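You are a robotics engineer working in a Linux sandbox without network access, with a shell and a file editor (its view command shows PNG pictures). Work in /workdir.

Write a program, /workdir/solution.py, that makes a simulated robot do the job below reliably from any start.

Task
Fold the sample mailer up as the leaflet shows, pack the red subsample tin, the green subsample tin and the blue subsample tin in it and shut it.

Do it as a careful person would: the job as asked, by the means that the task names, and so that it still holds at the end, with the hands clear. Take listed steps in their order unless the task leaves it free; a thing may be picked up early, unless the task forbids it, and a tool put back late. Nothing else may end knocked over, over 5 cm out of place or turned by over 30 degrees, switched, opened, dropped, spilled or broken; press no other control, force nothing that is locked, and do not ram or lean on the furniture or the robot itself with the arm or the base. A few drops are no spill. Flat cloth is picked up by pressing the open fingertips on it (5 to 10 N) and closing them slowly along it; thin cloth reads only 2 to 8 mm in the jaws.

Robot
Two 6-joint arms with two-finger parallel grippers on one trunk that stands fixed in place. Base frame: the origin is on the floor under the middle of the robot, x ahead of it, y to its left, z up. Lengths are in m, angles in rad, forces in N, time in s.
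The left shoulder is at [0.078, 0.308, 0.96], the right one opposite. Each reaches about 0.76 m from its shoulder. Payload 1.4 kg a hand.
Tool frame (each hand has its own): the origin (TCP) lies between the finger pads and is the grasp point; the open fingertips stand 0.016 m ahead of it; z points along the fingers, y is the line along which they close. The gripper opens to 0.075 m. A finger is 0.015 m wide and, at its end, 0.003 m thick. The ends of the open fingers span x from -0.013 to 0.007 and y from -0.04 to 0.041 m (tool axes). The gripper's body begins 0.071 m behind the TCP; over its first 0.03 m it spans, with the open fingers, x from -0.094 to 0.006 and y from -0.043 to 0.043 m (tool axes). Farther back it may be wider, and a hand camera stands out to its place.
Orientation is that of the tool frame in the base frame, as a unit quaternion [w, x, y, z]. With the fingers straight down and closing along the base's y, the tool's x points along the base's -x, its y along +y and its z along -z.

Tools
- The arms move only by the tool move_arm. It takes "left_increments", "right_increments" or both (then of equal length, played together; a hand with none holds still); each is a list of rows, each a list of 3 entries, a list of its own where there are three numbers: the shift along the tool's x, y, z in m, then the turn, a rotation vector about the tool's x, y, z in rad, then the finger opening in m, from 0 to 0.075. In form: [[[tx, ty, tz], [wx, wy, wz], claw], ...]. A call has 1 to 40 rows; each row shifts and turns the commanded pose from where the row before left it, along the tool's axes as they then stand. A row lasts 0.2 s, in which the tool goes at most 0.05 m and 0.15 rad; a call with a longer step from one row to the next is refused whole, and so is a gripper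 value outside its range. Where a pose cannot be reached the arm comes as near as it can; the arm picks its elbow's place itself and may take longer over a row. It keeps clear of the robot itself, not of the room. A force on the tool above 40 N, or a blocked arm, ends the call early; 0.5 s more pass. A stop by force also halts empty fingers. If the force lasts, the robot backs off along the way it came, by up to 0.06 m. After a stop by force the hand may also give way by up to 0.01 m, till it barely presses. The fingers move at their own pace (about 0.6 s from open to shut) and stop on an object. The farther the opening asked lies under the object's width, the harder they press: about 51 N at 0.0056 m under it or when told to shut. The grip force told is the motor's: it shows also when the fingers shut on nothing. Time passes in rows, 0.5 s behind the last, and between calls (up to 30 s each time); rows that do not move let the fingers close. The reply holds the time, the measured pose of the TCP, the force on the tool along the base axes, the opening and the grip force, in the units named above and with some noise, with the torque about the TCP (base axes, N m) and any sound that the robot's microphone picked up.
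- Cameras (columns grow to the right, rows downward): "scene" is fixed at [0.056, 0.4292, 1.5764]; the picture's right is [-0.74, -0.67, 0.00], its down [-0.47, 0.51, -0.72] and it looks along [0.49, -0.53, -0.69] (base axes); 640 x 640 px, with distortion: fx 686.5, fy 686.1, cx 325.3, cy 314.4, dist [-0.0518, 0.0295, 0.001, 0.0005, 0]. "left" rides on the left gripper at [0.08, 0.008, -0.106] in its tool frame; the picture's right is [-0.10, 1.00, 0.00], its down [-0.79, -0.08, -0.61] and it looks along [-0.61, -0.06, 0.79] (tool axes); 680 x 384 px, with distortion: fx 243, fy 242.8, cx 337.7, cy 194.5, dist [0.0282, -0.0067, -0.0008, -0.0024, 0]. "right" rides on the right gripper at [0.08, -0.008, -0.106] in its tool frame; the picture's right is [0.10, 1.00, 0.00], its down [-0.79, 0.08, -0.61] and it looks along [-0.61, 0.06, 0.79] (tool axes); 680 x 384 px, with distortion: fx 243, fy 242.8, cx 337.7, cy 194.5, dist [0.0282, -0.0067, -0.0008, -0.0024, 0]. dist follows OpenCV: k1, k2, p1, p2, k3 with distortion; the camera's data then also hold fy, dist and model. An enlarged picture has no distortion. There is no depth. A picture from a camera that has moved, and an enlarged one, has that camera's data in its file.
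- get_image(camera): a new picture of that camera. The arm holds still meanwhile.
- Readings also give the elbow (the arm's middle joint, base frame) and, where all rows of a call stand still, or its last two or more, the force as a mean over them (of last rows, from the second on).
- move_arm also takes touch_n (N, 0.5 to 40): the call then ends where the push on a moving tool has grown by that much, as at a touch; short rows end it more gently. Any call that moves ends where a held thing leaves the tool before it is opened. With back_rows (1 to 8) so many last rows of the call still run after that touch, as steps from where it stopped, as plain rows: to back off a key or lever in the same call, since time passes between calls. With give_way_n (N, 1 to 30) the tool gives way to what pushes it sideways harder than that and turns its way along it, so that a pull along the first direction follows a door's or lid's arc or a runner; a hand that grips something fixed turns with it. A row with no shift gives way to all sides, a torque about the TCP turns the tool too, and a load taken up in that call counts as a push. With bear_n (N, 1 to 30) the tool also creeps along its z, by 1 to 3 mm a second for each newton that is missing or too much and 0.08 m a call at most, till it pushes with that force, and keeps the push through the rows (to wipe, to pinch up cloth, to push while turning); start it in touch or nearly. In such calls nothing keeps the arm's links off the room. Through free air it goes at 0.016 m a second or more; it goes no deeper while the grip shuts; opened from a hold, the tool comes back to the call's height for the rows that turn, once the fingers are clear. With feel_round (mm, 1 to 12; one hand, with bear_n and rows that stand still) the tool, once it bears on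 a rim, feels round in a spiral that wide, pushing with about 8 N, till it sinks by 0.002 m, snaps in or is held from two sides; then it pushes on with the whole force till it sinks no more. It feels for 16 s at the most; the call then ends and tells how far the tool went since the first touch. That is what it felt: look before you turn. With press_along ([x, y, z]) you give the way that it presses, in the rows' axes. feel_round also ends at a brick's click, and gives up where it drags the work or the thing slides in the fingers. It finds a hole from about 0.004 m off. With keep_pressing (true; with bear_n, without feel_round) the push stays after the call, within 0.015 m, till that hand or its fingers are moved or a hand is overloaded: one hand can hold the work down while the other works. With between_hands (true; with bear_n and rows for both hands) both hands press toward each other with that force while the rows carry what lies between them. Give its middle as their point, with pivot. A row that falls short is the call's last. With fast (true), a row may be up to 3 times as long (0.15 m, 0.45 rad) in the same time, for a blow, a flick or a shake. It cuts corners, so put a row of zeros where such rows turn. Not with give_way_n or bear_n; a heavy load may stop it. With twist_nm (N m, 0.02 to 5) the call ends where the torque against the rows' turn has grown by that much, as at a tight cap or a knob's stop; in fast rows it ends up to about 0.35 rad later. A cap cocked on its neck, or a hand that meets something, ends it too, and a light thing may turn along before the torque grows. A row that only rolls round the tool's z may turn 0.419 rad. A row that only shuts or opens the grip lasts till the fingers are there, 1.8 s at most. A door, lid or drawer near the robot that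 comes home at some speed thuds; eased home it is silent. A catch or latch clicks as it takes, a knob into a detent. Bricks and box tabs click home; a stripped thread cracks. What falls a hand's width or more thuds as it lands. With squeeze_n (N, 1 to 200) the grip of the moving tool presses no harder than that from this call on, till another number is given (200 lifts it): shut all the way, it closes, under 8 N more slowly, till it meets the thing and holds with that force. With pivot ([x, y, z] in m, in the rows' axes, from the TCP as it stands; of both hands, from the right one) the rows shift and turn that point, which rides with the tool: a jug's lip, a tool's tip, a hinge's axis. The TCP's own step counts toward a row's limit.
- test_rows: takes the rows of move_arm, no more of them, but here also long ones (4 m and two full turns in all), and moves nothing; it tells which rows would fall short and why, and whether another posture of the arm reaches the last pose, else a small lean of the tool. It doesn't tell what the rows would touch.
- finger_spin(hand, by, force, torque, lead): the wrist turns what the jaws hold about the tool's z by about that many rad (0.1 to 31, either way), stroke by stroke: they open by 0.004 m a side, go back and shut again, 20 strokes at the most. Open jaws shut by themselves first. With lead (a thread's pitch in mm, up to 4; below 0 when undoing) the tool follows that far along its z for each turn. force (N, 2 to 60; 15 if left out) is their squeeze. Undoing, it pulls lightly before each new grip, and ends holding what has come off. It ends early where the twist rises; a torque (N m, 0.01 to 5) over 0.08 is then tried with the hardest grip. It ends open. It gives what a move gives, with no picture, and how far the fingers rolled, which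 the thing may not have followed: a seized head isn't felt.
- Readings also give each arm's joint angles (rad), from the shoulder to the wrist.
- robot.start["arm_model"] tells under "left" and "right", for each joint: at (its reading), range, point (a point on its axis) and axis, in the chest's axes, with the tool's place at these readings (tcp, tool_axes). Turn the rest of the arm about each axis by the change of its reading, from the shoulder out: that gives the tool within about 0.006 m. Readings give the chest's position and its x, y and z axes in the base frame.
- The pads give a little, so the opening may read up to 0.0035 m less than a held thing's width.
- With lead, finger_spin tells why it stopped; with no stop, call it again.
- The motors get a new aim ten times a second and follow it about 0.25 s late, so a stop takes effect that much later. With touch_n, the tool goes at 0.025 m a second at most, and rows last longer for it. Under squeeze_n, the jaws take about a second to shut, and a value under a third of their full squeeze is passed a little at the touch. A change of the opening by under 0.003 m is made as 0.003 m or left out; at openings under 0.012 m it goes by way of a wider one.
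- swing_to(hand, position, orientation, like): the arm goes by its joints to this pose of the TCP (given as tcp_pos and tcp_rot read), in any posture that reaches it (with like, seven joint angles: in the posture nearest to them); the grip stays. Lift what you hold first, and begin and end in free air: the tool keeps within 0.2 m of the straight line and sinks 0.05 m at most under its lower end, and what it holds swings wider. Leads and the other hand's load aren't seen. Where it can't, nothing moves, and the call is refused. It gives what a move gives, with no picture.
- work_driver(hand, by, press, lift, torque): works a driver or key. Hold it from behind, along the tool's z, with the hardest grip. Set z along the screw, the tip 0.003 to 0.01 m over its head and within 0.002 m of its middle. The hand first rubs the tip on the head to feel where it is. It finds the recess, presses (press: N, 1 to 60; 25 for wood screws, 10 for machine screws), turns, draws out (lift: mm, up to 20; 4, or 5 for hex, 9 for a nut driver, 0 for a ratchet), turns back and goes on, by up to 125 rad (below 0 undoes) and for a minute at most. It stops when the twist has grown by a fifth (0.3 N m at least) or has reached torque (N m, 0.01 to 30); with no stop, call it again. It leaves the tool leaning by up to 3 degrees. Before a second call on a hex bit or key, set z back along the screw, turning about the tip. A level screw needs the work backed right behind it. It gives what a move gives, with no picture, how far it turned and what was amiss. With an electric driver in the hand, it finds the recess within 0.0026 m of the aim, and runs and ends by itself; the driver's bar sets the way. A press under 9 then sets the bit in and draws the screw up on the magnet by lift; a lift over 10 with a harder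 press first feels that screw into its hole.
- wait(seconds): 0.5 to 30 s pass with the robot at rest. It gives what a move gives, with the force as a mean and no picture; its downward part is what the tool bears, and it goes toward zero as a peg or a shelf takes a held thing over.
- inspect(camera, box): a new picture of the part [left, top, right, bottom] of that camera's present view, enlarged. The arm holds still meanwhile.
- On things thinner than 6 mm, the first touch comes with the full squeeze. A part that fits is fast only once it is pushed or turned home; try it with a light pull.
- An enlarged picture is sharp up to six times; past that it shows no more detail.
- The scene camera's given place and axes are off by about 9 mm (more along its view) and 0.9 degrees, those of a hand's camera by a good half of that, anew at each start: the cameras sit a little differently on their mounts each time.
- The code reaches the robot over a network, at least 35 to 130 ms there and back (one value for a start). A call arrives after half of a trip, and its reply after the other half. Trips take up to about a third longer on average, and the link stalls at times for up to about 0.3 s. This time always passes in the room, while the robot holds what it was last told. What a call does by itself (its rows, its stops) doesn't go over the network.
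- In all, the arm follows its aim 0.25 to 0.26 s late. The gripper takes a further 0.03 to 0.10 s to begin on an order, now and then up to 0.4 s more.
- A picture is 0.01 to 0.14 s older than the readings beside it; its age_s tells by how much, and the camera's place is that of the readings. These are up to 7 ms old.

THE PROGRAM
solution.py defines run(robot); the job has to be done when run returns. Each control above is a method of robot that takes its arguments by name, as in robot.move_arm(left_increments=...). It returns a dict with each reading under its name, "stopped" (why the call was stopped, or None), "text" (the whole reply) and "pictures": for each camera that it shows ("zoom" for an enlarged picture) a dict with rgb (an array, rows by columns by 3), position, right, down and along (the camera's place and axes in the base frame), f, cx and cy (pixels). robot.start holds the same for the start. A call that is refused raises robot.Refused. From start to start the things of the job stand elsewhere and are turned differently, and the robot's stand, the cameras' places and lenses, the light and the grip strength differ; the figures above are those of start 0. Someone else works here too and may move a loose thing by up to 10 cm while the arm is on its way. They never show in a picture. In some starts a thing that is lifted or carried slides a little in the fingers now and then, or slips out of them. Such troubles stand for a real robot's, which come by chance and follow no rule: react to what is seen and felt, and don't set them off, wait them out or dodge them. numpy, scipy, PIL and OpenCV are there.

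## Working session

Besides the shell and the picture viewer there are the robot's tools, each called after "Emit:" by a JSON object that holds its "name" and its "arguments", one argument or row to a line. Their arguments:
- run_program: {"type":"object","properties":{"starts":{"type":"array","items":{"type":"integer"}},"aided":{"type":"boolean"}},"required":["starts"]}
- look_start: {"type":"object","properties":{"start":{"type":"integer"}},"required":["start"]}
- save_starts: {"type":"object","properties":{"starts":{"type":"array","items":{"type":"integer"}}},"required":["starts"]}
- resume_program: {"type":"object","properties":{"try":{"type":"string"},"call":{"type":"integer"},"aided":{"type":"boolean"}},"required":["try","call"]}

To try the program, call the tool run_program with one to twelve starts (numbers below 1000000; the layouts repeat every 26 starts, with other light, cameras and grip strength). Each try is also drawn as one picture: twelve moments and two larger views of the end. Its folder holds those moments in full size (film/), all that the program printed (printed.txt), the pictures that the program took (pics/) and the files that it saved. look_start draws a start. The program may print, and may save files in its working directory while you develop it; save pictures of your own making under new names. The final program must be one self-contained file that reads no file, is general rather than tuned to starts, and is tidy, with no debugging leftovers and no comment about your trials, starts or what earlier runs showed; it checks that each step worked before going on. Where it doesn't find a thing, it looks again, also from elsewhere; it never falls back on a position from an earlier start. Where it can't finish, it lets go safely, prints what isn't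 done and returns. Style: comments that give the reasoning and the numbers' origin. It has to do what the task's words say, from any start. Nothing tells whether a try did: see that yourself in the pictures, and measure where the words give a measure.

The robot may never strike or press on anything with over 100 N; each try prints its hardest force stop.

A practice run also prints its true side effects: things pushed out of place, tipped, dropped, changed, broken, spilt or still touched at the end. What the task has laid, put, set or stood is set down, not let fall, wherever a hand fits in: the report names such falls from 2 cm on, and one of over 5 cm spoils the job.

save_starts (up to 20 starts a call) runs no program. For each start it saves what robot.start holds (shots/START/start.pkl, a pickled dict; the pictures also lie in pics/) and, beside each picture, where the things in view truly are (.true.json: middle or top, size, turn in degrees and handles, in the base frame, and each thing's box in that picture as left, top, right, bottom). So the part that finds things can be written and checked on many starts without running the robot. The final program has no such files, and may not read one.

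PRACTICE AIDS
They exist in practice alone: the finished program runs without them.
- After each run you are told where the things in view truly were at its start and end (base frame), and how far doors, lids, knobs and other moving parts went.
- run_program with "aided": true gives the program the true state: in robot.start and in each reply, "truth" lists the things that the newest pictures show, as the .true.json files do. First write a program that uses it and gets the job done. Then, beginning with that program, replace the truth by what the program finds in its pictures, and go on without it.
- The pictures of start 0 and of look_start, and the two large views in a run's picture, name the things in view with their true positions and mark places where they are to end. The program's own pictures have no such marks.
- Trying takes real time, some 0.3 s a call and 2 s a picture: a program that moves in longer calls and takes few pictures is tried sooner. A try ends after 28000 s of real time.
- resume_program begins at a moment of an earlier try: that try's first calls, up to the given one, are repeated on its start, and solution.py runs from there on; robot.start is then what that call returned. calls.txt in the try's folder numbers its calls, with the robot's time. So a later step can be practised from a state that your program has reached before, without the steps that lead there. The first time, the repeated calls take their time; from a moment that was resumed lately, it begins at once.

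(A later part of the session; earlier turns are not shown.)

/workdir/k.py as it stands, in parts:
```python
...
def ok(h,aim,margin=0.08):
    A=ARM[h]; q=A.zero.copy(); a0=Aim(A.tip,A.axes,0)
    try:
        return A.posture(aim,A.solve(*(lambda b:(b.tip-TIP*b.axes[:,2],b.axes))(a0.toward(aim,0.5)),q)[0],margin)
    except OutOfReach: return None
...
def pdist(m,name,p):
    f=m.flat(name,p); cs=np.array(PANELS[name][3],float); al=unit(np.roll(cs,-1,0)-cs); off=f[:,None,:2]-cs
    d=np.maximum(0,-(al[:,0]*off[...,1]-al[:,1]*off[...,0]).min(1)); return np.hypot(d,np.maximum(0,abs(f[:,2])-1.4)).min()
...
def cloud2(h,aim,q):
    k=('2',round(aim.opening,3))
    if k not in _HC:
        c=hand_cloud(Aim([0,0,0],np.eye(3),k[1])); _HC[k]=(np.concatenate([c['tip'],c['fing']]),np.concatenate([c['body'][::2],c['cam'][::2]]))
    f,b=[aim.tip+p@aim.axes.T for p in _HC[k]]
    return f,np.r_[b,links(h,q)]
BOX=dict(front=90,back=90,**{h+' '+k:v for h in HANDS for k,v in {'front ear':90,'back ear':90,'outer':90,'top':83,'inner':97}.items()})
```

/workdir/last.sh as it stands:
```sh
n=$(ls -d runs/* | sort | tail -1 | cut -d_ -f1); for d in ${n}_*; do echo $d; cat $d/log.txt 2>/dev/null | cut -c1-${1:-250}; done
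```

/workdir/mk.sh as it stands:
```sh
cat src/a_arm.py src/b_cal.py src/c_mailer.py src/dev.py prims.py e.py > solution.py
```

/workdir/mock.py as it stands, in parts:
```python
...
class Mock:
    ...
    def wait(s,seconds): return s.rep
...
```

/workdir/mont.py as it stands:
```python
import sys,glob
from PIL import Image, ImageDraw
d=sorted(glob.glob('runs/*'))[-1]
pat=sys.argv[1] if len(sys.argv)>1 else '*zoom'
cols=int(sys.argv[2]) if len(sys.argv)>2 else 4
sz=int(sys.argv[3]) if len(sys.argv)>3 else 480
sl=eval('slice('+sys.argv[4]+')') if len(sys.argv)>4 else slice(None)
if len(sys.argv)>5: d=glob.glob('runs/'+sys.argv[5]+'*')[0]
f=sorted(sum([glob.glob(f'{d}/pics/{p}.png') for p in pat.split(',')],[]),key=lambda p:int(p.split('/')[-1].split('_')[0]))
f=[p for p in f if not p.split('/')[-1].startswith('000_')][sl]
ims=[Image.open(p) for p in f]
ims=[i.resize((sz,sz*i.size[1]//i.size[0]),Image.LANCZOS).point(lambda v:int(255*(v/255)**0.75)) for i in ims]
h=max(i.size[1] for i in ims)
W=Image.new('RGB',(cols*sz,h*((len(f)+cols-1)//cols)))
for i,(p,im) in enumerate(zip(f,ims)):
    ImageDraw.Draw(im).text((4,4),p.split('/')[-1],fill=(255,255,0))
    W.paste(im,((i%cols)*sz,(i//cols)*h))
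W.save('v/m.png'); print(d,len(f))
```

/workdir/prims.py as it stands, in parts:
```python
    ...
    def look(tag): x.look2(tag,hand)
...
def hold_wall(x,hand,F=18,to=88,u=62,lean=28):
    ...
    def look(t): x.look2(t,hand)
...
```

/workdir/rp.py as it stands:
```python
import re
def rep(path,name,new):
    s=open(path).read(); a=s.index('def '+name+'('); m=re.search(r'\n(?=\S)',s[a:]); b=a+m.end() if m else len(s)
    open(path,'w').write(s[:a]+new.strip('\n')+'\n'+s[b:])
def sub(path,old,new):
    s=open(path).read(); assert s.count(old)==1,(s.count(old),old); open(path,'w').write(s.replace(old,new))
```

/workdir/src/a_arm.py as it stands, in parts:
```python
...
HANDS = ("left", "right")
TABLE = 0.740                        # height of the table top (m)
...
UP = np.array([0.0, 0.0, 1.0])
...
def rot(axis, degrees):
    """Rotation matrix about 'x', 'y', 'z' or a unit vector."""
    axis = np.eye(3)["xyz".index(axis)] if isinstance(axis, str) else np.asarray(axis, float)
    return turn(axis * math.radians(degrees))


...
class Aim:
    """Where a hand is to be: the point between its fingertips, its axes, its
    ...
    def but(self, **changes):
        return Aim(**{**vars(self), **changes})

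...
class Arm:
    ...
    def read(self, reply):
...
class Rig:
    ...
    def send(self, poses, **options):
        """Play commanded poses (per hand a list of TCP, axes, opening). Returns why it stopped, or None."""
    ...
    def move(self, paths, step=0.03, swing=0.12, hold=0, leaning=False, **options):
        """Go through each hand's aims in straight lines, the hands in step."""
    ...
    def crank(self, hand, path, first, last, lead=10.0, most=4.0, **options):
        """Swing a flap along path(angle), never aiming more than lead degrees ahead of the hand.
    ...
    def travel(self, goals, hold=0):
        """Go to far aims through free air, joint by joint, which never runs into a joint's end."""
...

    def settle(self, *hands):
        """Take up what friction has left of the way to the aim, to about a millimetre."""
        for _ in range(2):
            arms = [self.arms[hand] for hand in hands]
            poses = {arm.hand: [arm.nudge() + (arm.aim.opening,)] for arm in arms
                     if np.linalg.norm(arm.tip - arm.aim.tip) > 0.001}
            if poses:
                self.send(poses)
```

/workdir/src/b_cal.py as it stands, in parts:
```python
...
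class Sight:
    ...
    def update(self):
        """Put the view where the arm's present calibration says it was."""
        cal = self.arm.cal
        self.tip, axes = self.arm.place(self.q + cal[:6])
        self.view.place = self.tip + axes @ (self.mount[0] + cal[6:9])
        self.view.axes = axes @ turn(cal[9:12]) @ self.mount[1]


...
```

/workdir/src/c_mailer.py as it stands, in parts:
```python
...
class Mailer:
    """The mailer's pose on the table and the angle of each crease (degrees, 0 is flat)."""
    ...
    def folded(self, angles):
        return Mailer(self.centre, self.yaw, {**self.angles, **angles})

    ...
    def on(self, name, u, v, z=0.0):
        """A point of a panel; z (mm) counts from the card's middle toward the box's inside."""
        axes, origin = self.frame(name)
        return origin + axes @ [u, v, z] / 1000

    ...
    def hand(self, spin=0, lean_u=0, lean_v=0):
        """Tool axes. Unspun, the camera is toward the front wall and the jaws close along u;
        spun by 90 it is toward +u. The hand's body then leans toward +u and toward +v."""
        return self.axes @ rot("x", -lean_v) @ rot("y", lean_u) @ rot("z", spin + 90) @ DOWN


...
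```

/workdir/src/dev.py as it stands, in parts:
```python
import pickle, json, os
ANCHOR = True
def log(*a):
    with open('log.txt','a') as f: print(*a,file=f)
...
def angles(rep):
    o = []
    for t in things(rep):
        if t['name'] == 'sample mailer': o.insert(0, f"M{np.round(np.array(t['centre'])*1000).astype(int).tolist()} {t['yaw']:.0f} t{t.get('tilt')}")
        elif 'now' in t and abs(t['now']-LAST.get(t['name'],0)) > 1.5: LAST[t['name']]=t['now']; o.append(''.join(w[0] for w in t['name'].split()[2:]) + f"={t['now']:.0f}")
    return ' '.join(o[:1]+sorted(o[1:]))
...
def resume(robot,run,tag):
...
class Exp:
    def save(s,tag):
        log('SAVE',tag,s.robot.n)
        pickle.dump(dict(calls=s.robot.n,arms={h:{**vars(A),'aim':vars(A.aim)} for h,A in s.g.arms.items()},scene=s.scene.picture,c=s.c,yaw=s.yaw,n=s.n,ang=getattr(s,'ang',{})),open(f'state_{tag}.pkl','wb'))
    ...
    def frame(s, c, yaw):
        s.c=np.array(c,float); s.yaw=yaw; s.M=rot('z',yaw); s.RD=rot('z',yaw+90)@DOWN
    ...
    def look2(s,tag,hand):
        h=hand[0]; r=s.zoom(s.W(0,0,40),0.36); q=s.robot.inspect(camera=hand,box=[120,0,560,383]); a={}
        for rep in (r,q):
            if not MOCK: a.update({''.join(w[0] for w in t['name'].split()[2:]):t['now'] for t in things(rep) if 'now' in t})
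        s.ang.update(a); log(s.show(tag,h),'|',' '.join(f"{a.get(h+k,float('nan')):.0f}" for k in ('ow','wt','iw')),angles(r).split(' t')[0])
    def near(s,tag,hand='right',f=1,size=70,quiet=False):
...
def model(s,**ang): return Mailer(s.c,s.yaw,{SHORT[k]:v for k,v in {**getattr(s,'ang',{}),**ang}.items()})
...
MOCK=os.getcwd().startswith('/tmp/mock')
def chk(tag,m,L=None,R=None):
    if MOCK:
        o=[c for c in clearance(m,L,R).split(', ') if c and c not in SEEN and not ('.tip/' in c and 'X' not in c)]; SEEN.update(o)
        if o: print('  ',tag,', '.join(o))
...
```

Emit:
{"name": "resume_program", "arguments": {
  "try": "081_start15",
  "call": 334,
  "aided": true
}}

```text
start 15: the program ran to its end; ended at 578 s after 82 calls; force stops 0; side effects: none; picture: runs/083_start15/film.png
truly, at the start (base frame, m): sample mailer middle [0.427, -0.042, 0.741], turned -97.0 degrees; subsample tin middle [0.498, 0.216, 0.749], turned -120.0 degrees; sample mailer inside top [0.431, -0.042, 0.743], turned -97.0 degrees; subsample tin middle [0.609, 0.157, 0.749], turned -179.0 degrees; subsample tin middle [0.563, -0.313, 0.749], turned -100.0 degrees; sample mailer left front ear middle [0.361, 0.079, 0.741], turned to -0.0 degrees (shut 90.0, open 0.0); sample mailer left inner wall middle [0.448, 0.144, 0.741], turned to -0.0 degrees (shut 90.0, open 0.0); sample mailer left wall top middle [0.445, 0.112, 0.741], turned to -0.0 degrees (shut 90.0, open 0.0); sample mailer left outer wall middle [0.441, 0.08, 0.741], turned to -0.0 degrees (shut 90.0, open 0.0); sample mailer right front ear middle [0.336, -0.144, 0.741], turned to -0.0 degrees (shut 90.0, open 0.0); sample mailer front wall middle [0.347, -0.032, 0.741], turned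 to 0.0 degrees (shut 90.0, open 0.0); sample mailer right outer wall middle [0.413, -0.163, 0.741], turned to -0.0 degrees (shut 90.0, open 0.0); sample mailer left back ear middle [0.518, 0.061, 0.741], turned to 0.0 degrees (shut 90.0, open 0.0); sample mailer right wall top middle [0.409, -0.195, 0.741], turned to -0.0 degrees (shut 90.0, open 0.0); sample mailer right inner wall middle [0.406, -0.227, 0.741], turned to -0.0 degrees (shut 90.0, open 0.0); sample mailer right back ear middle [0.493, -0.162, 0.741], turned to 0.0 degrees (shut 90.0, open 0.0)
truly, at the end (base frame, m): sample mailer middle [0.439, -0.043, 0.741], turned -96.0 degrees; subsample tin middle [0.442, 0.003, 0.752], turned 155.0 degrees; sample mailer inside top [0.443, -0.043, 0.743], turned -96.0 degrees; subsample tin middle [0.439, -0.039, 0.752], turned 91.0 degrees; subsample tin middle [0.431, -0.09, 0.752], turned -16.0 degrees; sample mailer right wall top middle [0.429, -0.133, 0.8], turned to 83.7 degrees (shut 90.0, open 0.0); sample mailer left wall top middle [0.449, 0.047, 0.8], turned to 81.8 degrees (shut 90.0, open 0.0); sample mailer right outer wall middle [0.428, -0.136, 0.771], turned to 89.5 degrees (shut 90.0, open 0.0); sample mailer right lid wing middle [0.499, -0.153, 0.846], turned to -3.6 degrees (shut 90.0, open 0.0); sample mailer right inner wall middle [0.429, -0.129, 0.772], turned to 95.5 degrees (shut 90.0, open 0.0); sample mailer left lid wing middle [0.521, 0.052, 0.846], turned to 0.3 degrees (shut 90.0, open 0.0); sample mailer left outer wall middle [0.449, 0.05, 0.771], turned to 89.6 degrees (shut 90.0, open 0.0); sample mailer left front ear middle [0.419, 0.05, 0.769], turned to 89.4 degrees (shut 90.0, open 0.0); sample mailer left inner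 wall middle [0.448, 0.043, 0.772], turned to 97.4 degrees (shut 90.0, open 0.0); sample mailer left back ear middle [0.478, 0.043, 0.769], turned to 89.4 degrees (shut 90.0, open 0.0); sample mailer front wall middle [0.387, -0.037, 0.77], turned to 89.1 degrees (shut 90.0, open 0.0)
truly, parts that move: sample mailer left front ear turns from 90 (shut) to 0 (open) degrees: -0 at the start, -0 to 90 on the way, 89.4 at the end; sample mailer left inner wall turns from 90 (shut) to 0 (open) degrees: -0 at the start, -0 to 111.1 on the way, 97.4 at the end; sample mailer left wall top turns from 90 (shut) to 0 (open) degrees: -0 at the start, -0 to 89.8 on the way, 81.8 at the end; sample mailer left outer wall turns from 90 (shut) to 0 (open) degrees: -0 at the start, -0 to 90.4 on the way, 89.6 at the end; sample mailer right front ear turns from 90 (shut) to 0 (open) degrees: -0 at the start, -0 to -0 on the way, -0 at the end; sample mailer front wall turns from 90 (shut) to 0 (open) degrees: 0 at the start, 0 to 91.1 on the way, 89.1 at the end; sample mailer right outer wall turns from 90 (shut) to 0 (open) degrees: -0 at the start, -0 to 89.5 on the way, 89.5 at the end; sample mailer left back ear turns from 90 (shut) to 0 (open) degrees: 0 at the start, 0 to 90 on the way, 89.4 at the end
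```

```bash
cd /workdir; sh last.sh; python3 mont.py '*zoom' 5 320
```

```text
runs/083_start15
back | l e[1 -0 -1] w0.0 g42 F[-2 -9 2] P[0.9 3.8 -1.5] | M[439, -43, 741] -96 t0 bw=85 fw=88 l=-47 lbe=89 lwt=82 rbe=89 riw=96 row=90 rwt=84
rest | l e[-3 -3 -1] w0.0 g42 F[4 5 -1] P[0.0 0.0 0.0] | M[439, -43, 742] -96 t0 bw=89 lfe=89 liw=97 low=90
free | l e[-2 0 2] w0.0 g42 F[3 4 -1] P[0.0 0.0 0.0] | r e[3 -1 2] w24.6 g0 F[-1 4 -0] P[0.0 0.0 0.0] | M[439, -43, 741] -96 t0 l=-21
SAVE n 346
lean 18
grip | l e[-3 -6 -10] w40.8 g27 F[-1 -7 1] P[0.0 0.0 0.0]
lean 6
grip | l e[-0 1 2] w40.6 g26 F[-1 -3 1] P[0.0 0.0 0.0]
down | l e[-2 -2 -1] w40.6 g26 F[-1 0 2] P[0.0 0.0 0.0] | M[439, -43, 741] -96 t0
up | l e[3 1 4] w46.5 g0 F[-0 -1 -2] P[0.0 0.0 0.0] | M[439, -43, 741] -96 t0
[([-264.0, 30.0, 8.0], 0), ([-4.0, -0.0, 11.0], 0), ([255.0, 153.0, 8.0], 0)]
lean 6
grip | l e[-0 -6 -1] w41.0 g26 F[1 4 -0] P[0.0 0.0 0.0]
down | l e[-2 -3 -1] w41.0 g26 F[0 1 3] P[0.0 0.0 0.0] | M[439, -43, 741] -96 t0
up | l e[5 1 6] w46.9 g0 F[-1 -0 -3] P[0.0 0.0 0.0] | M[439, -43, 741] -96 t0
[([-46.0, -2.0, 11.0], 0), ([-4.0, -0.0, 11.0], 0), ([255.0, 153.0, 8.0], 0)]
lean 10
grip | r e[-0 2 7] w40.4 g26 F[0 6 0] P[0.0 0.0 0.0]
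down | r e[1 -2 -0] w40.4 g26 F[-2 -0 5] P[0.0 0.0 0.0] | M[439, -43, 741] -96 t0 rlw=-4
up | r e[-0 1 2] w47.5 g0 F[1 -1 -3] P[0.0 0.0 0.0] | M[439, -43, 741] -96 t0
[([-46.0, -2.0, 11.0], 0), ([-4.0, -0.0, 11.0], 0), ([48.0, -3.0, 11.0], 0)]
tins | l e[-5 -0 1] w49.9 g0 F[2 6 -0] P[0.0 0.0 0.0] | r e[1 0 -0] w50.4 g0 F[-2 4 -1] P[0.0 0.0 0.0] | M[439, -43, 741] -96 t0
SAVE o 416
runs/083_start15 11
```

```bash
cd /workdir; cat > s1.py <<'EOF'
exec(open('k.py').read())
for c,yaw in (([0.44,-0.04,0.74],-97),([0.41,-0.02,0.74],-90)):
 m=Mailer(c,yaw,{**BOX,'lid':-15})
 for h in HANDS:
  s=ARM[h].side; print(h,yaw)
  for th in (70,80,90):
   o=[]
   for sw in (10,20,30):
    ps=[]
    for p in (-10,-5,0,5,10,15,20,25,30,40):
      ax=rot(m.axes[:,0],th-90)@rot(UP,-s*p)@m.hand(s*90,s*(90-sw)); good=True
      for f in (0,60,120,170):
        a=m.folded({h+' wing':f}); A=Aim(a.on(h+' wing',s*(81.7+40),109.4+55)+0.025*m.axes[:,1]*(f<150),ax,0.05)
        if ok(h,A,0.1) is None: good=False
      if good: ps.append(p)
    o.append((sw,ps[:1]+ps[-1:]))
   print('  ',th,o)
EOF
python3 s1.py
```

```text
left -97
   70 [(10, [5, 40]), (20, [10, 40]), (30, [15, 40])]
   80 [(10, [5, 40]), (20, [5, 40]), (30, [5, 40])]
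   90 [(10, [0, 40]), (20, [0, 40]), (30, [0, 40])]
right -97
   70 [(10, [0, 40]), (20, [0, 40]), (30, [0, 40])]
   80 [(10, [0, 40]), (20, [-5, 40]), (30, [-5, 40])]
   90 [(10, [-5, 40]), (20, [-10, 40]), (30, [-10, 40])]
left -90
   70 [(10, [0, 40]), (20, [0, 40]), (30, [0, 40])]
   80 [(10, [-5, 40]), (20, [-5, 40]), (30, [-5, 40])]
   90 [(10, [-5, 40]), (20, [-10, 40]), (30, [-10, 40])]
right -90
   70 [(10, [5, 40]), (20, [0, 40]), (30, [5, 40])]
   80 [(10, [0, 40]), (20, [0, 40]), (30, [-5, 40])]
   90 [(10, [0, 40]), (20, [-5, 40]), (30, [-10, 40])]
```

```bash
cd /workdir; python3 - <<'EOF'
from rp import *
sub('src/a_arm.py','''    def settle(self, *hands):''','''    def jaws(self, hand, opening, rows=3, **options):
        """Work the fingers and leave the arm's command as it is."""
        arm = self.arms[hand]
        arm.aim = arm.aim.but(opening=opening)
        return self.send({hand: [arm.command + (opening,)] * rows}, **options)

    def settle(self, *hands):''')
open('prims.py','a').write('''def wing(x,hand,P=12,top=163):
    g=x.g; arm=g.arms[hand]; s=arm.side; other=HANDS[s<0]; m=x.model(); U=m.axes[:,0]*s; name=hand+' wing'; l0=m.angles['lid']; f0=m.angles[name]
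    ax=rot(m.axes[:,0],-8)@rot(UP,-s*P)@m.hand(s*90,s*68); back=ax[:,1]*np.sign(ax[:,1]@m.axes[:,1]); W=0.056
    def ck(tag,a,p): chk(tag,a,**{hand[0].upper():p,other[0].upper():g.arms[other].aim}); return p
    def A(f,k=1,gap=0):
        a=m.folded({name:f,'lid':l0+k*np.interp(f,(f0,f0+15,40,90,120),(0,14,11,3,-2))})
        F=k*np.interp(f,(f0,f0+12,40),(1,3,2.4))*a.frame(name)[0][:,2]
        return ck(f,a,Aim(a.on(name,s*(81.7+38),109.4+56,-1.4-gap-np.interp(f,(0,90),(5,0)))+back*W/2,ax,W,F))
    def C(depth,w):
        a=m.folded({name:150}); corner=a.on('lid',s*83,109.4+58,-2)
        return ck('C',a,Aim(corner+ax[:,2]*depth/1000-back*w/2000,ax,w/1000))
    p=A(f0,0,8); out=p.but(tip=p.tip-0.045*ax[:,2])
    g.travel({hand:out.but(tip=out.tip+0.02*UP)}); g.move({hand:[out,p]})
    for a,b in ((f0,45),(45,90),(90,128)):
        g.crank(hand,A,a,b,lead=22,most=2.5); x.look2(f'w{b}',hand)
    for d,w in ((36,44),(45,36),(50,30),(50,26)):
        g.move({hand:C(d,w)},step=0.005,hold=1); x.look2(f'c{w}',hand)
    x.robot.wait(seconds=6)
    g.move({hand:[C(45,44),C(25,58),C(-10,62),C(-50,62)]},step=0.012); x.look('rest',hand[0],update=True)
    if MOCK: x.ang[hand[0]+'lw']=92
''')
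EOF
cat > e.py <<'EOF'
def run(robot):
    x=resume(robot,'083','o'); x.ang.update(l=-21,tf=-1); hold_wall(x,'left',to=90); x.save('p'); wing(x,'right'); x.save('q')
EOF
sh mk.sh; python3 mock.py 15 | cut -c1-150
```

```text
   H89.1 L.fing/left top 5, L.fing/left inner 4
   H89.1 L.tip/front X9, L.fing/front X10, L.fing/left top 4
   -3.6 L.tip/front X8, L.fing/front X4, R.tip/right wing X1
   -3.6 R.tip/right wing X7
   0.3999999999999999 R.tip/right wing X6
   2.4 R.tip/right wing X5
   4.4 R.tip/right wing X4
   6.4 R.tip/right wing X3
   12.4 R.tip/right wing X0
   144.0 R.tip/right wing X28
   148.0 R.tip/right wing X27
   C R.tip/lid X15, R.fing/lid X14, R.fing/tuck X7, R.fing/right wing X14, R.body/lid 6, R.body/tuck 1
   C R.tip/right wing X19, R.fing/lid X16, R.fing/tuck X12, R.fing/right wing X20, R.body/lid X6, R.body/tuck X16, R.body/right wing 1
   C R.tip/right wing X11, R.fing/lid X19, R.fing/tuck X15, R.fing/right wing X24, R.body/lid X22, R.body/tuck X20, R.body/right wing X4
   C R.tip/right wing X8, R.body/right wing X5
   C R.body/lid X5
   C R.tip/lid X12, R.tip/right wing X21, R.fing/lid X7, R.fing/tuck 4, R.fing/right wing X6
15 ok 19 27
```

Emit:
{"name": "resume_program", "arguments": {
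  "try": "083_start15",
  "call": 416,
  "aided": true
}}

```text
start 15: the program ran to its end; ended at 618 s after 41 calls; force stops 0; side effects: mailer front is still touched; picture: runs/084_start15/film.png
truly, at the start (base frame, m): sample mailer middle [0.427, -0.042, 0.741], turned -97.0 degrees; subsample tin middle [0.498, 0.216, 0.749], turned -120.0 degrees; sample mailer inside top [0.431, -0.042, 0.743], turned -97.0 degrees; subsample tin middle [0.609, 0.157, 0.749], turned -179.0 degrees; subsample tin middle [0.563, -0.313, 0.749], turned -100.0 degrees; sample mailer left front ear middle [0.361, 0.079, 0.741], turned to -0.0 degrees (shut 90.0, open 0.0); sample mailer left inner wall middle [0.448, 0.144, 0.741], turned to -0.0 degrees (shut 90.0, open 0.0); sample mailer left wall top middle [0.445, 0.112, 0.741], turned to -0.0 degrees (shut 90.0, open 0.0); sample mailer left outer wall middle [0.441, 0.08, 0.741], turned to -0.0 degrees (shut 90.0, open 0.0); sample mailer right front ear middle [0.336, -0.144, 0.741], turned to -0.0 degrees (shut 90.0, open 0.0); sample mailer front wall middle [0.347, -0.032, 0.741], turned to 0.0 degrees (shut 90.0, open 0.0); sample mailer right outer wall middle [0.413, -0.163, 0.741], turned to -0.0 degrees (shut 90.0, open 0.0); sample mailer left back ear middle [0.518, 0.061, 0.741], turned to 0.0 degrees (shut 90.0, open 0.0); sample mailer right wall top middle [0.409, -0.195, 0.741], turned to -0.0 degrees (shut 90.0, open 0.0); sample mailer right inner wall middle [0.406, -0.227, 0.741], turned to -0.0 degrees (shut 90.0, open 0.0); sample mailer right back ear middle [0.493, -0.162, 0.741], turned to 0.0 degrees (shut 90.0, open 0.0)
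truly, at the end (base frame, m): sample mailer middle [0.437, -0.041, 0.742], turned -98.0 degrees; subsample tin middle [0.442, 0.004, 0.753], turned 153.0 degrees; sample mailer inside top [0.441, -0.042, 0.743], turned -98.0 degrees; subsample tin middle [0.437, -0.038, 0.753], turned 89.0 degrees; subsample tin middle [0.427, -0.089, 0.753], turned -18.0 degrees; sample mailer left front ear middle [0.42, 0.052, 0.769], turned to 89.4 degrees (shut 90.0, open 0.0); sample mailer right lid wing middle [0.465, -0.149, 0.85], turned to 10.8 degrees (shut 90.0, open 0.0); sample mailer left wall top middle [0.449, 0.048, 0.8], turned to 81.7 degrees (shut 90.0, open 0.0); sample mailer left inner wall middle [0.449, 0.044, 0.773], turned to 97.5 degrees (shut 90.0, open 0.0); sample mailer left outer wall middle [0.45, 0.051, 0.771], turned to 89.6 degrees (shut 90.0, open 0.0); sample mailer front wall middle [0.386, -0.034, 0.77], turned to 90.0 degrees (shut 90.0, open 0.0); sample mailer left back ear middle [0.477, 0.044, 0.769], turned to 89.5 degrees (shut 90.0, open 0.0); sample mailer right wall top middle [0.424, -0.131, 0.8], turned to 83.8 degrees (shut 90.0, open 0.0); sample mailer left lid wing middle [0.497, 0.054, 0.85], turned to 0.3 degrees (shut 90.0, open 0.0); sample mailer back wall middle [0.487, -0.048, 0.771], turned to 91.1 degrees (shut 90.0, open 0.0); sample mailer right outer wall middle [0.424, -0.134, 0.771], turned to 89.6 degrees (shut 90.0, open 0.0)
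truly, parts that move: sample mailer left front ear turns from 90 (shut) to 0 (open) degrees: -0 at the start, -0 to 89.5 on the way, 89.4 at the end; sample mailer left inner wall turns from 90 (shut) to 0 (open) degrees: -0 at the start, -0 to 97.5 on the way, 97.5 at the end; sample mailer left wall top turns from 90 (shut) to 0 (open) degrees: -0 at the start, -0 to 81.8 on the way, 81.7 at the end; sample mailer left outer wall turns from 90 (shut) to 0 (open) degrees: -0 at the start, -0 to 89.6 on the way, 89.6 at the end; sample mailer right front ear turns from 90 (shut) to 0 (open) degrees: -0 at the start, -0 to -0 on the way, -0 at the end; sample mailer front wall turns from 90 (shut) to 0 (open) degrees: 0 at the start, 0 to 91.3 on the way, 90 at the end; sample mailer right outer wall turns from 90 (shut) to 0 (open) degrees: -0 at the start, -0 to 89.6 on the way, 89.6 at the end; sample mailer left back ear turns from 90 (shut) to 0 (open) degrees: 0 at the start, 0 to 89.5 on the way, 89.5 at the end
```

```bash
cd /workdir; sh last.sh; python3 mont.py '*zoom' 6 300
```

```text
runs/084_start15
pinch | l e[4 -1 1] w2.5 g54 F[4 0 20] P[0.0 -0.0 -18.0] | M[440, -43, 742] -97 t0 bw=89 fw=90 lbe=89 lfe=89 liw=98 low=90 lwt=82 riw=96 rlw=-4 row=90 rwt=84
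SAVE p 423
w45 | r e[2 -0 -1] w56.2 g0 F[3 4 -3] P[-1.5 0.8 0.4] | 90 83 96 M[439, -42, 743] -97
w90 | r e[0 2 2] w56.3 g0 F[3 2 -1] P[-3.2 -0.1 -1.4] | nan 83 96 M[439, -42, 743] -97
w128 | r e[-1 2 3] w56.4 g0 F[2 -5 2] P[-2.0 -1.0 -1.5] | nan 83 nan M[439, -41, 742] -97
c44 | r e[8 7 2] w45.2 g0 F[3 2 4] P[0.0 0.0 0.0] | nan 83 96 M[439, -41, 742] -97
c36 | r e[7 9 3] w35.9 g0 F[4 -4 2] P[0.0 0.0 0.0] | nan 83 nan M[439, -41, 742] -97
c30 | r e[6 9 3] w29.8 g0 F[4 -5 3] P[0.0 0.0 0.0] | nan 83 nan M[439, -41, 742] -97
c26 | r e[3 6 3] w25.7 g0 F[0 -5 2] P[0.0 0.0 0.0] | nan 83 nan M[439, -41, 742] -97
rest | r e[3 4 2] w60.5 g0 F[-0 -2 -3] P[0.0 0.0 0.0] | M[437, -41, 742] -98 t0 rlw=11
SAVE q 457
runs/084_start15 17
```

View /workdir/v/m.png

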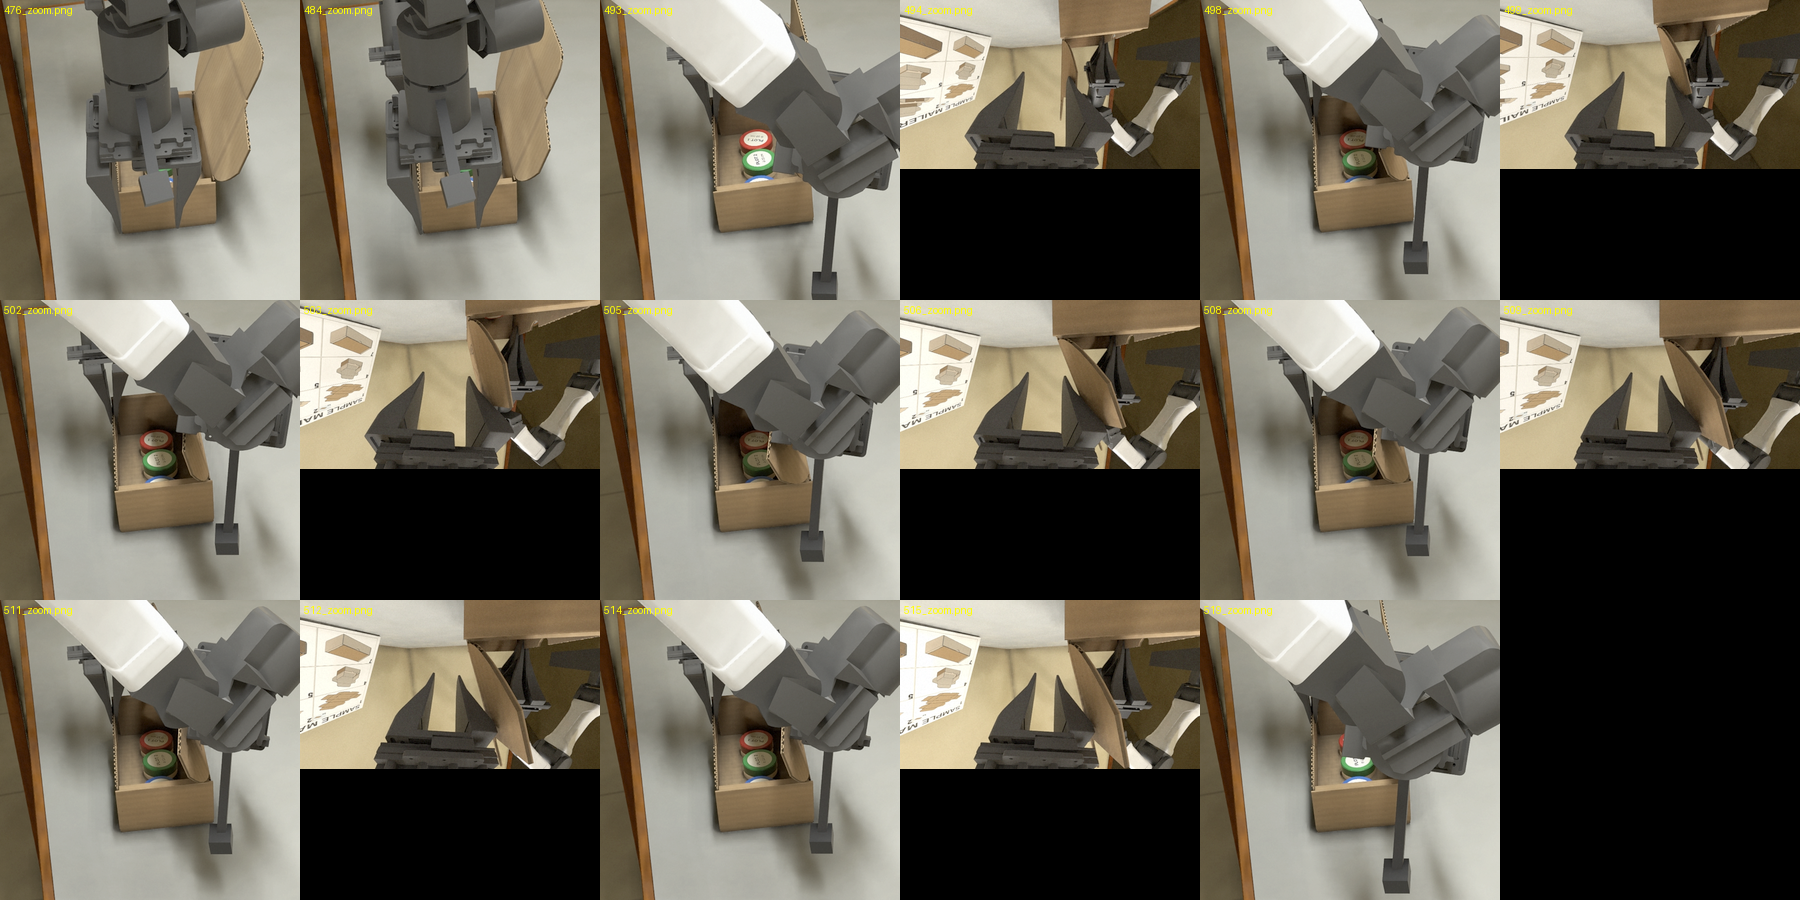

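```bash
cd /workdir; cat > s1.py <<'EOF'
exec(open('k.py').read())
def pinch(a,name,s,sw,w=12,d=60):
    fr=a.frame(name)[0]; z=fr@[-s*math.cos(math.radians(sw)),-math.sin(math.radians(sw)),0]; x=fr@[s*math.sin(math.radians(sw)),-math.cos(math.radians(sw)),0]
    return Aim(a.on(name,s*(81.7+w),109.4+d),np.c_[x,np.cross(z,x),z],0)
for c,yaw in (([0.44,-0.04,0.74],-97),([0.41,-0.02,0.74],-90)):
 m=Mailer(c,yaw,{**BOX})
 for h in HANDS:
  s=ARM[h].side; print(h,yaw)
  for lid in (-12,0):
   for sw in (15,25,35,45):
    o=[]
    for f in (0,10,20,40,60,80,90,100,110,120,130,140):
      a=m.folded({'lid':lid,h+' wing':f}); A=pinch(a,h+' wing',s,sw); q=ok(h,A,0.1)
      if q is None: o.append('  -'); continue
      F,B=cloud2(h,A,q); o.append(f"{min(min(pdist(a,n,np.r_[F,B]) for n in ('lid','tuck','front',h+' top')),(B[:,2].min()-TABLE)*1000):3.0f}")
    print('  ',lid,sw,' '.join(o))
EOF
python3 s1.py
```

```text
left -97
   -12 15  10  10  10  10   9   9   9   8   8   6   5   -
   -12 25   9   9   9   9   8   8   8   7   7   6   1   -
   -12 35   9   8   8   8   7   7   7   7   3   0   0   -
   -12 45   -   8   7   7   4   0   0   0   0   0   0   -
   0 15  10  10  10  10   9   9   9   8   8   6   0   -
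   0 25   9   9   9   9   8   8   8   7   7   6   1   0
   0 35   9   8   8   8   7   7   7   7   3   0   0   0
   0 45   8   8   7   7   4   0   0   0   0   0   0   0
right -97
   -12 15  10  10  10  10   9   9   9   8   8   6   5   -
   -12 25   9   9   9   9   8   8   8   7   7   6   0   -
   -12 35   9   8   8   8   7   7   7   7   3   0   0   -
   -12 45   8   8   7   7   4   0   0   0   0   0   0   -
   0 15  10  10  10  10   9   9   9   8   8   6   0   -
   0 25   9   9   9   9   8   8   8   7   7   6   0   0
   0 35   9   8   8   8   7   7   7   7   3   0   0   0
   0 45   8   8   7   7   4   0   0   0   0   0   0   0
left -90
   -12 15  10  10  10  10   9   9   9   8   8   6   5   -
   -12 25   9   9   9   9   8   8   8   7   7   6   1   -
   -12 35   9   8   8   8   7   7   7   7   3   0   0   -
   -12 45   8   8   7   7   4   0   0   0   0   0   0   -
   0 15  10  10  10  10   9   9   9   8   8   6   0   -
   0 25   9   9   9   9   8   8   8   7   7   6   1   -
   0 35   9   8   8   8   7   7   7   7   3   0   0   0
   0 45   8   8   7   7   4   0   0   0   0   0   0   0
right -90
   -12 15  10  10  10  10   9   9   9   8   8   6   5   -
   -12 25   9   9   9   9   8   8   8   7   7   6   0   0
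   -12 35   9   8   8   8   7   7   7   7   3   0   0   0
   -12 45   8   8   7   7   4   0   0   0   0   0   0   0
   0 15  10  10  10  10   9   9   9   8   8   6   0   -
   0 25   9   9   9   9   8   8   8   7   7   6   0   0
   0 35   9   8   8   8   7   7   7   7   3   0   0   0
   0 45   8   8   7   7   4   0   0   0   0   0   0   0
```

```bash
cd /workdir; python3 - <<'EOF'
from rp import *
open('prims.py','a').write('''def wing_crack(x,hand,top=98,sw=20):
    g=x.g; arm=g.arms[hand]; s=arm.side; other=HANDS[s<0]; m=x.model(); name=hand+' wing'; l0=m.angles['lid']; f0=m.angles[name]
    def Pn(f,lid,w=0,depth=12):
        a=m.folded({name:f,'lid':lid}); fr=a.frame(name)[0]; c,sn=math.cos(math.radians(sw)),math.sin(math.radians(sw))
        z=fr@[-s*c,-sn,0]; X=fr@[s*sn,-c,0]; p=Aim(a.on(name,s*(81.7+depth),109.4+58),np.c_[X,np.cross(z,X),z],w)
        chk(f,a,**{hand[0].upper():p,other[0].upper():g.arms[other].aim}); return p
    l1=max(l0,-14); f1=max(f0,6); p=Pn(f1,l1,0.045); out=p.but(tip=p.tip-0.06*p.axes[:,2])
    g.travel({hand:out.but(tip=out.tip+0.02*UP)}); g.move({hand:[out,p]}); g.jaws(hand,0.012,2); g.jaws(hand,0,4,squeeze_n=200); x.look2('pinched',hand)
    g.move({hand:[Pn(f,np.interp(f,(f1,50),(l1,-4))) for f in np.linspace(f1,top,7)[1:]]},swing=0.08); x.robot.wait(seconds=4); x.look2('top',hand)
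    g.move({hand:[Pn(f,-4) for f in (80,62)]}); g.jaws(hand,0.04,2); p=Pn(62,-4,0.04); g.move({hand:p.but(tip=p.tip-0.06*p.axes[:,2])}); x.look2('rest',hand)
    if MOCK: x.ang.update({hand[0]+'lw':60,'l':-6})
''')
sub('prims.py',"np.interp(f,(f0,f0+15,40,90,120),(0,14,11,3,-2))","np.interp(f,(f0,f0+15,90,120),(0,4,0,-4))")
sub('prims.py',"np.interp(f,(f0,f0+12,40),(1,3,2.4))","np.interp(f,(f0,f0+25),(0.5,2))")
sub('prims.py',"((f0,45),(45,90),(90,128))","((f0,95),(95,128))")
sub('src/dev.py',"""' '.join(f"{a.get(h+k,float('nan')):.0f}" for k in ('ow','wt','iw'))""","""' '.join(f"{k}={a[k]:.0f}" for k in KEYS if k in a)""")
sub('src/dev.py',"ANCHOR = True","ANCHOR = True\nKEYS=('l','tf','rlw','llw')")
EOF
cat > e.py <<'EOF'
def run(robot):
    x=resume(robot,'084','p'); x.ang.update(l=-21,tf=-1); wing_crack(x,'right'); x.save('p2'); wing(x,'right'); x.save('q')
EOF
sh mk.sh; python3 mock.py 15 | cut -c1-150
```

```text
   6 L.tip/front X8, L.fing/front X9, L.fing/left top 5, L.fing/left inner 4
   21.333333333333336 R.tip/right wing X9, R.fing/right wing X12
   60.0 R.tip/right wing X0
   68.0 R.tip/right wing X1
   147.0 R.tip/right wing X27
   C R.fing/lid X20, R.fing/tuck X27, R.fing/right wing X20, R.body/lid 3, R.body/tuck X22, R.body/right wing 5
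   C R.tip/right wing X23, R.fing/lid X25, R.fing/tuck X28, R.fing/right wing X26, R.body/lid X26, R.body/tuck X35, R.body/right wing X1
   C R.tip/right wing X15, R.fing/lid X27, R.fing/tuck X29, R.fing/right wing X29, R.body/lid X32, R.body/tuck X36, R.body/right wing X12
   C R.tip/right wing X12, R.body/tuck X38, R.body/right wing X9
   C R.body/lid X25, R.body/right wing X5
   C R.tip/lid X13, R.fing/lid X15, R.fing/tuck 4, R.fing/right wing X10
15 ok 19 31
```

Emit:
{"name": "resume_program", "arguments": {
  "try": "084_start15",
  "call": 423,
  "aided": true
}}

```text
start 15: the program ran to its end; ended at 636 s after 41 calls; force stops 0; side effects: mailer front is still touched; picture: runs/085_start15/film.png
truly, at the start (base frame, m): sample mailer middle [0.427, -0.042, 0.741], turned -97.0 degrees; subsample tin middle [0.498, 0.216, 0.749], turned -120.0 degrees; sample mailer inside top [0.431, -0.042, 0.743], turned -97.0 degrees; subsample tin middle [0.609, 0.157, 0.749], turned -179.0 degrees; subsample tin middle [0.563, -0.313, 0.749], turned -100.0 degrees; sample mailer left front ear middle [0.361, 0.079, 0.741], turned to -0.0 degrees (shut 90.0, open 0.0); sample mailer left inner wall middle [0.448, 0.144, 0.741], turned to -0.0 degrees (shut 90.0, open 0.0); sample mailer left wall top middle [0.445, 0.112, 0.741], turned to -0.0 degrees (shut 90.0, open 0.0); sample mailer left outer wall middle [0.441, 0.08, 0.741], turned to -0.0 degrees (shut 90.0, open 0.0); sample mailer right front ear middle [0.336, -0.144, 0.741], turned to -0.0 degrees (shut 90.0, open 0.0); sample mailer front wall middle [0.347, -0.032, 0.741], turned to 0.0 degrees (shut 90.0, open 0.0); sample mailer right outer wall middle [0.413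, -0.163, 0.741], turned to -0.0 degrees (shut 90.0, open 0.0); sample mailer left back ear middle [0.518, 0.061, 0.741], turned to 0.0 degrees (shut 90.0, open 0.0); sample mailer right wall top middle [0.409, -0.195, 0.741], turned to -0.0 degrees (shut 90.0, open 0.0); sample mailer right inner wall middle [0.406, -0.227, 0.741], turned to -0.0 degrees (shut 90.0, open 0.0); sample mailer right back ear middle [0.493, -0.162, 0.741], turned to 0.0 degrees (shut 90.0, open 0.0)
truly, at the end (base frame, m): sample mailer middle [0.441, -0.039, 0.742], turned -95.0 degrees; subsample tin middle [0.444, 0.006, 0.753], turned 156.0 degrees; sample mailer inside top [0.445, -0.04, 0.743], turned -95.0 degrees; subsample tin middle [0.442, -0.035, 0.753], turned 92.0 degrees; subsample tin middle [0.434, -0.087, 0.753], turned -15.0 degrees; sample mailer left front ear middle [0.421, 0.053, 0.769], turned to 89.4 degrees (shut 90.0, open 0.0); sample mailer left wall top middle [0.45, 0.051, 0.8], turned to 81.5 degrees (shut 90.0, open 0.0); sample mailer left inner wall middle [0.449, 0.047, 0.772], turned to 97.7 degrees (shut 90.0, open 0.0); sample mailer left outer wall middle [0.45, 0.054, 0.771], turned to 89.6 degrees (shut 90.0, open 0.0); sample mailer right lid wing middle [0.479, -0.14, 0.852], turned to 44.6 degrees (shut 90.0, open 0.0); sample mailer front wall middle [0.39, -0.034, 0.77], turned to 89.9 degrees (shut 90.0, open 0.0); sample mailer left back ear middle [0.478, 0.048, 0.769], turned to 89.5 degrees (shut 90.0, open 0.0); sample mailer right wall top middle [0.433, -0.129, 0.8], turned to 82.7 degrees (shut 90.0, open 0.0); sample mailer back wall middle [0.492, -0.044, 0.771], turned to 91.0 degrees (shut 90.0, open 0.0); sample mailer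 right outer wall middle [0.433, -0.132, 0.771], turned to 89.6 degrees (shut 90.0, open 0.0); sample mailer left lid wing middle [0.512, 0.058, 0.849], turned to 0.3 degrees (shut 90.0, open 0.0)
truly, parts that move: sample mailer left front ear turns from 90 (shut) to 0 (open) degrees: -0 at the start, -0 to 89.5 on the way, 89.4 at the end; sample mailer left inner wall turns from 90 (shut) to 0 (open) degrees: -0 at the start, -0 to 97.7 on the way, 97.7 at the end; sample mailer left wall top turns from 90 (shut) to 0 (open) degrees: -0 at the start, -0 to 81.8 on the way, 81.5 at the end; sample mailer left outer wall turns from 90 (shut) to 0 (open) degrees: -0 at the start, -0 to 89.6 on the way, 89.6 at the end; sample mailer right front ear turns from 90 (shut) to 0 (open) degrees: -0 at the start, -0 to 89.4 on the way, 89.4 at the end; sample mailer front wall turns from 90 (shut) to 0 (open) degrees: 0 at the start, 0 to 90.6 on the way, 89.9 at the end; sample mailer right outer wall turns from 90 (shut) to 0 (open) degrees: -0 at the start, -0 to 89.6 on the way, 89.6 at the end; sample mailer left back ear turns from 90 (shut) to 0 (open) degrees: 0 at the start, 0 to 89.5 on the way, 89.5 at the end
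```

```bash
cd /workdir; sh last.sh; python3 mont.py '*zoom' 6 300
```

```text
runs/085_start15
pinched | r e[-2 1 -2] w2.1 g54 F[0 8 1] P[0.0 0.0 0.0] | l=-16 rlw=6 M[440, -43, 742] -97
top | r e[2 -0 -0] w2.1 g54 F[5 -2 -0] P[0.0 0.0 0.0] | l=-5 rlw=97 M[439, -43, 742] -97
rest | r e[-2 -0 9] w40.0 g0 F[-2 2 -0] P[0.0 0.0 0.0] | rlw=55 M[438, -43, 742] -97
SAVE p2 438
w95 | r e[-3 1 7] w56.2 g0 F[1 -5 0] P[-1.4 2.4 -0.9] | l=-18 rlw=50 M[439, -42, 742] -97
w128 | r e[2 4 1] w56.2 g0 F[2 -6 2] P[-0.8 3.2 -1.3] | l=-18 tf=-1 rlw=50 M[439, -42, 742] -97
c44 | r e[5 2 0] w43.2 g1 F[0 6 -3] P[0.0 0.0 0.0] | l=-10 rlw=50 M[439, -42, 742] -97
c36 | r e[5 3 1] w36.3 g0 F[3 -5 4] P[0.0 0.0 0.0] | l=-11 rlw=56 M[439, -42, 742] -97
c30 | r e[7 5 3] w30.6 g1 F[6 -7 5] P[0.0 0.0 0.0] | l=-11 tf=-1 rlw=59 M[440, -41, 741] -97
STOPPED stopped in row 2 (right hand): the held thing left the tool; the comma
c26 | r e[0 0 0] w26.5 g0 F[-0 -0 0] P[0.0 0.0 0.0] | l=-13 rlw=44 M[442, -39, 742] -95
rest | r e[1 3 2] w61.1 g0 F[-1 -0 -3] P[0.0 0.0 0.0] | M[441, -39, 742] -95 t0
SAVE q 464
runs/085_start15 20
```

View /workdir/v/m.png

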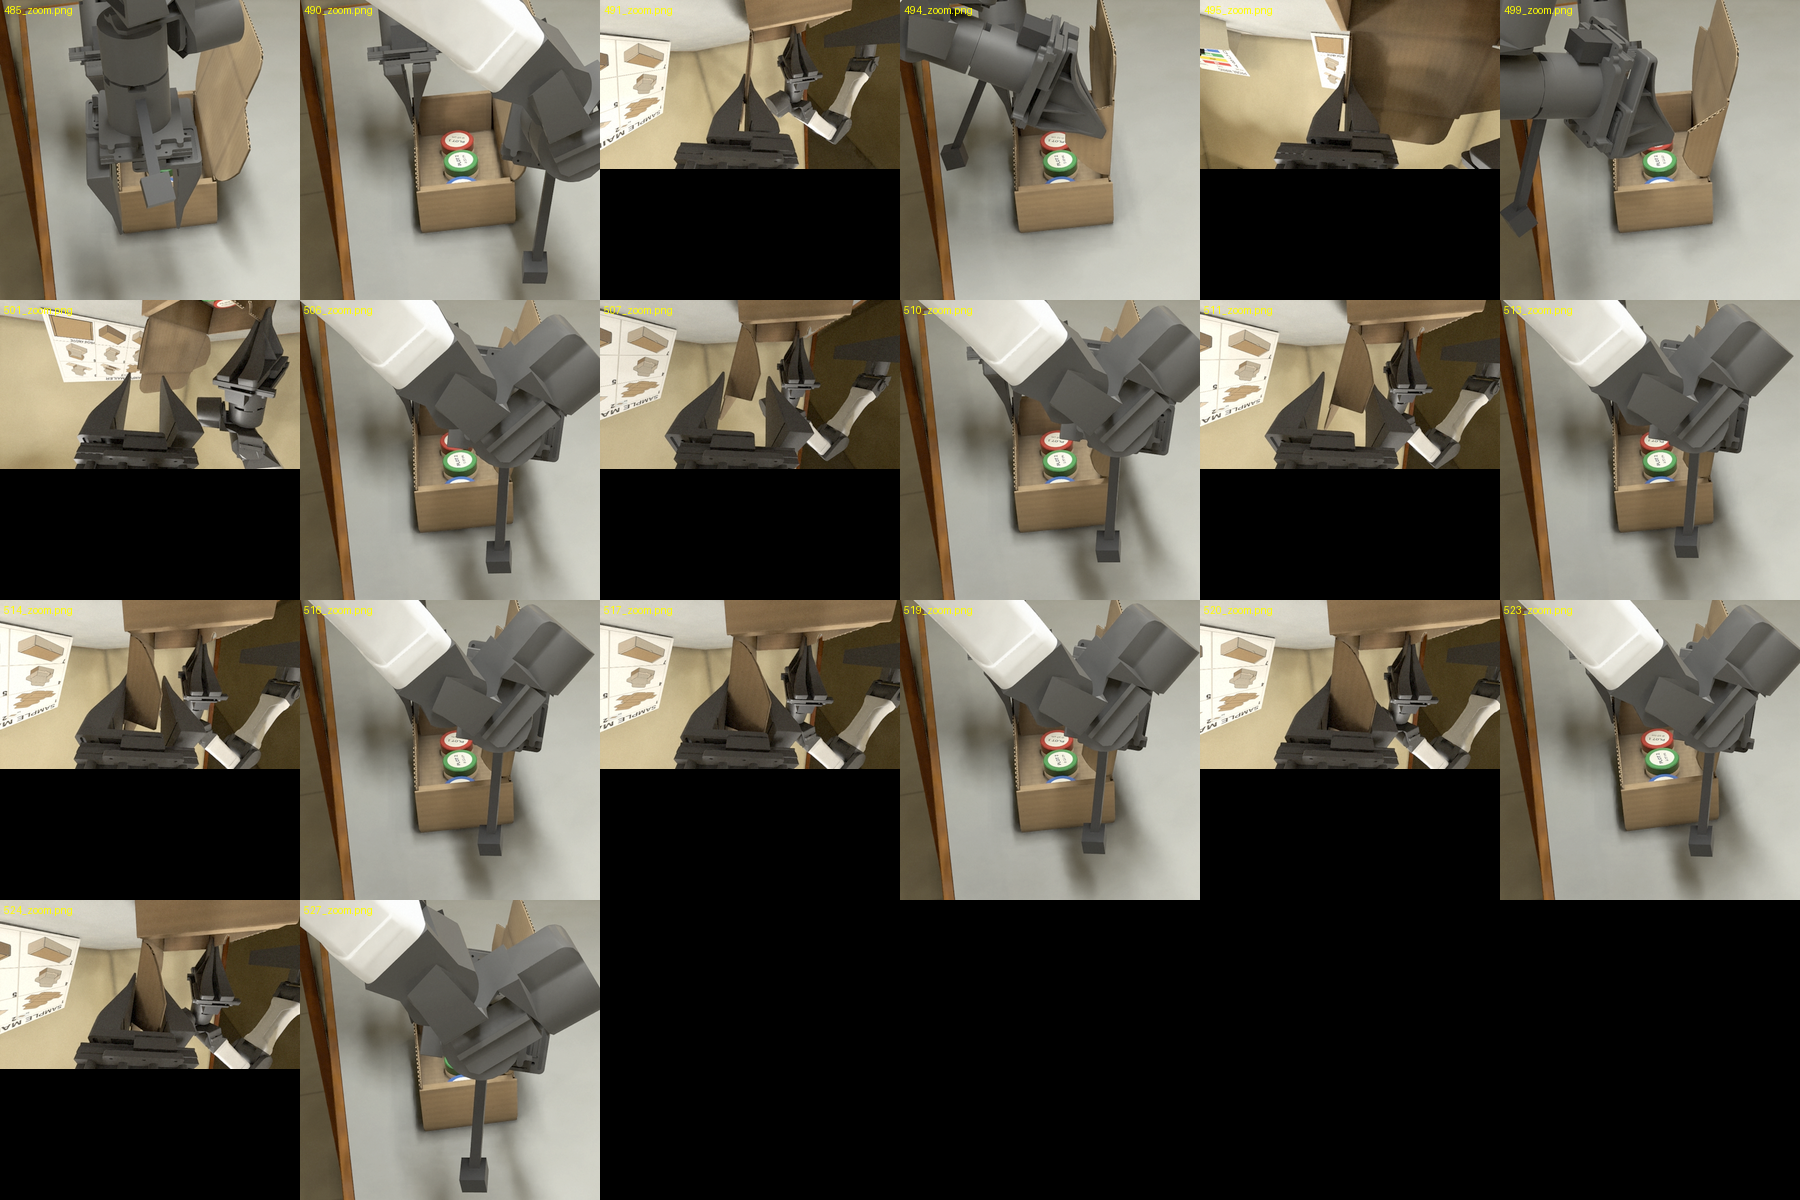

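```bash
cd /workdir; python3 - <<'EOF'
from rp import *
sub('prims.py',"s*(81.7+38),109.4+56","s*(81.7+np.interp(f,(60,120),(32,36))),109.4+56")
EOF
cat > e.py <<'EOF'
def run(robot):
    x=resume(robot,'085','p2'); x.ang.update(l=-18,tf=-1,rlw=51); wing(x,'right'); x.look2('end','right'); x.save('q')
EOF
sh mk.sh; python3 mock.py 15 | tail -1
```

```text
15 ok 11 16
```

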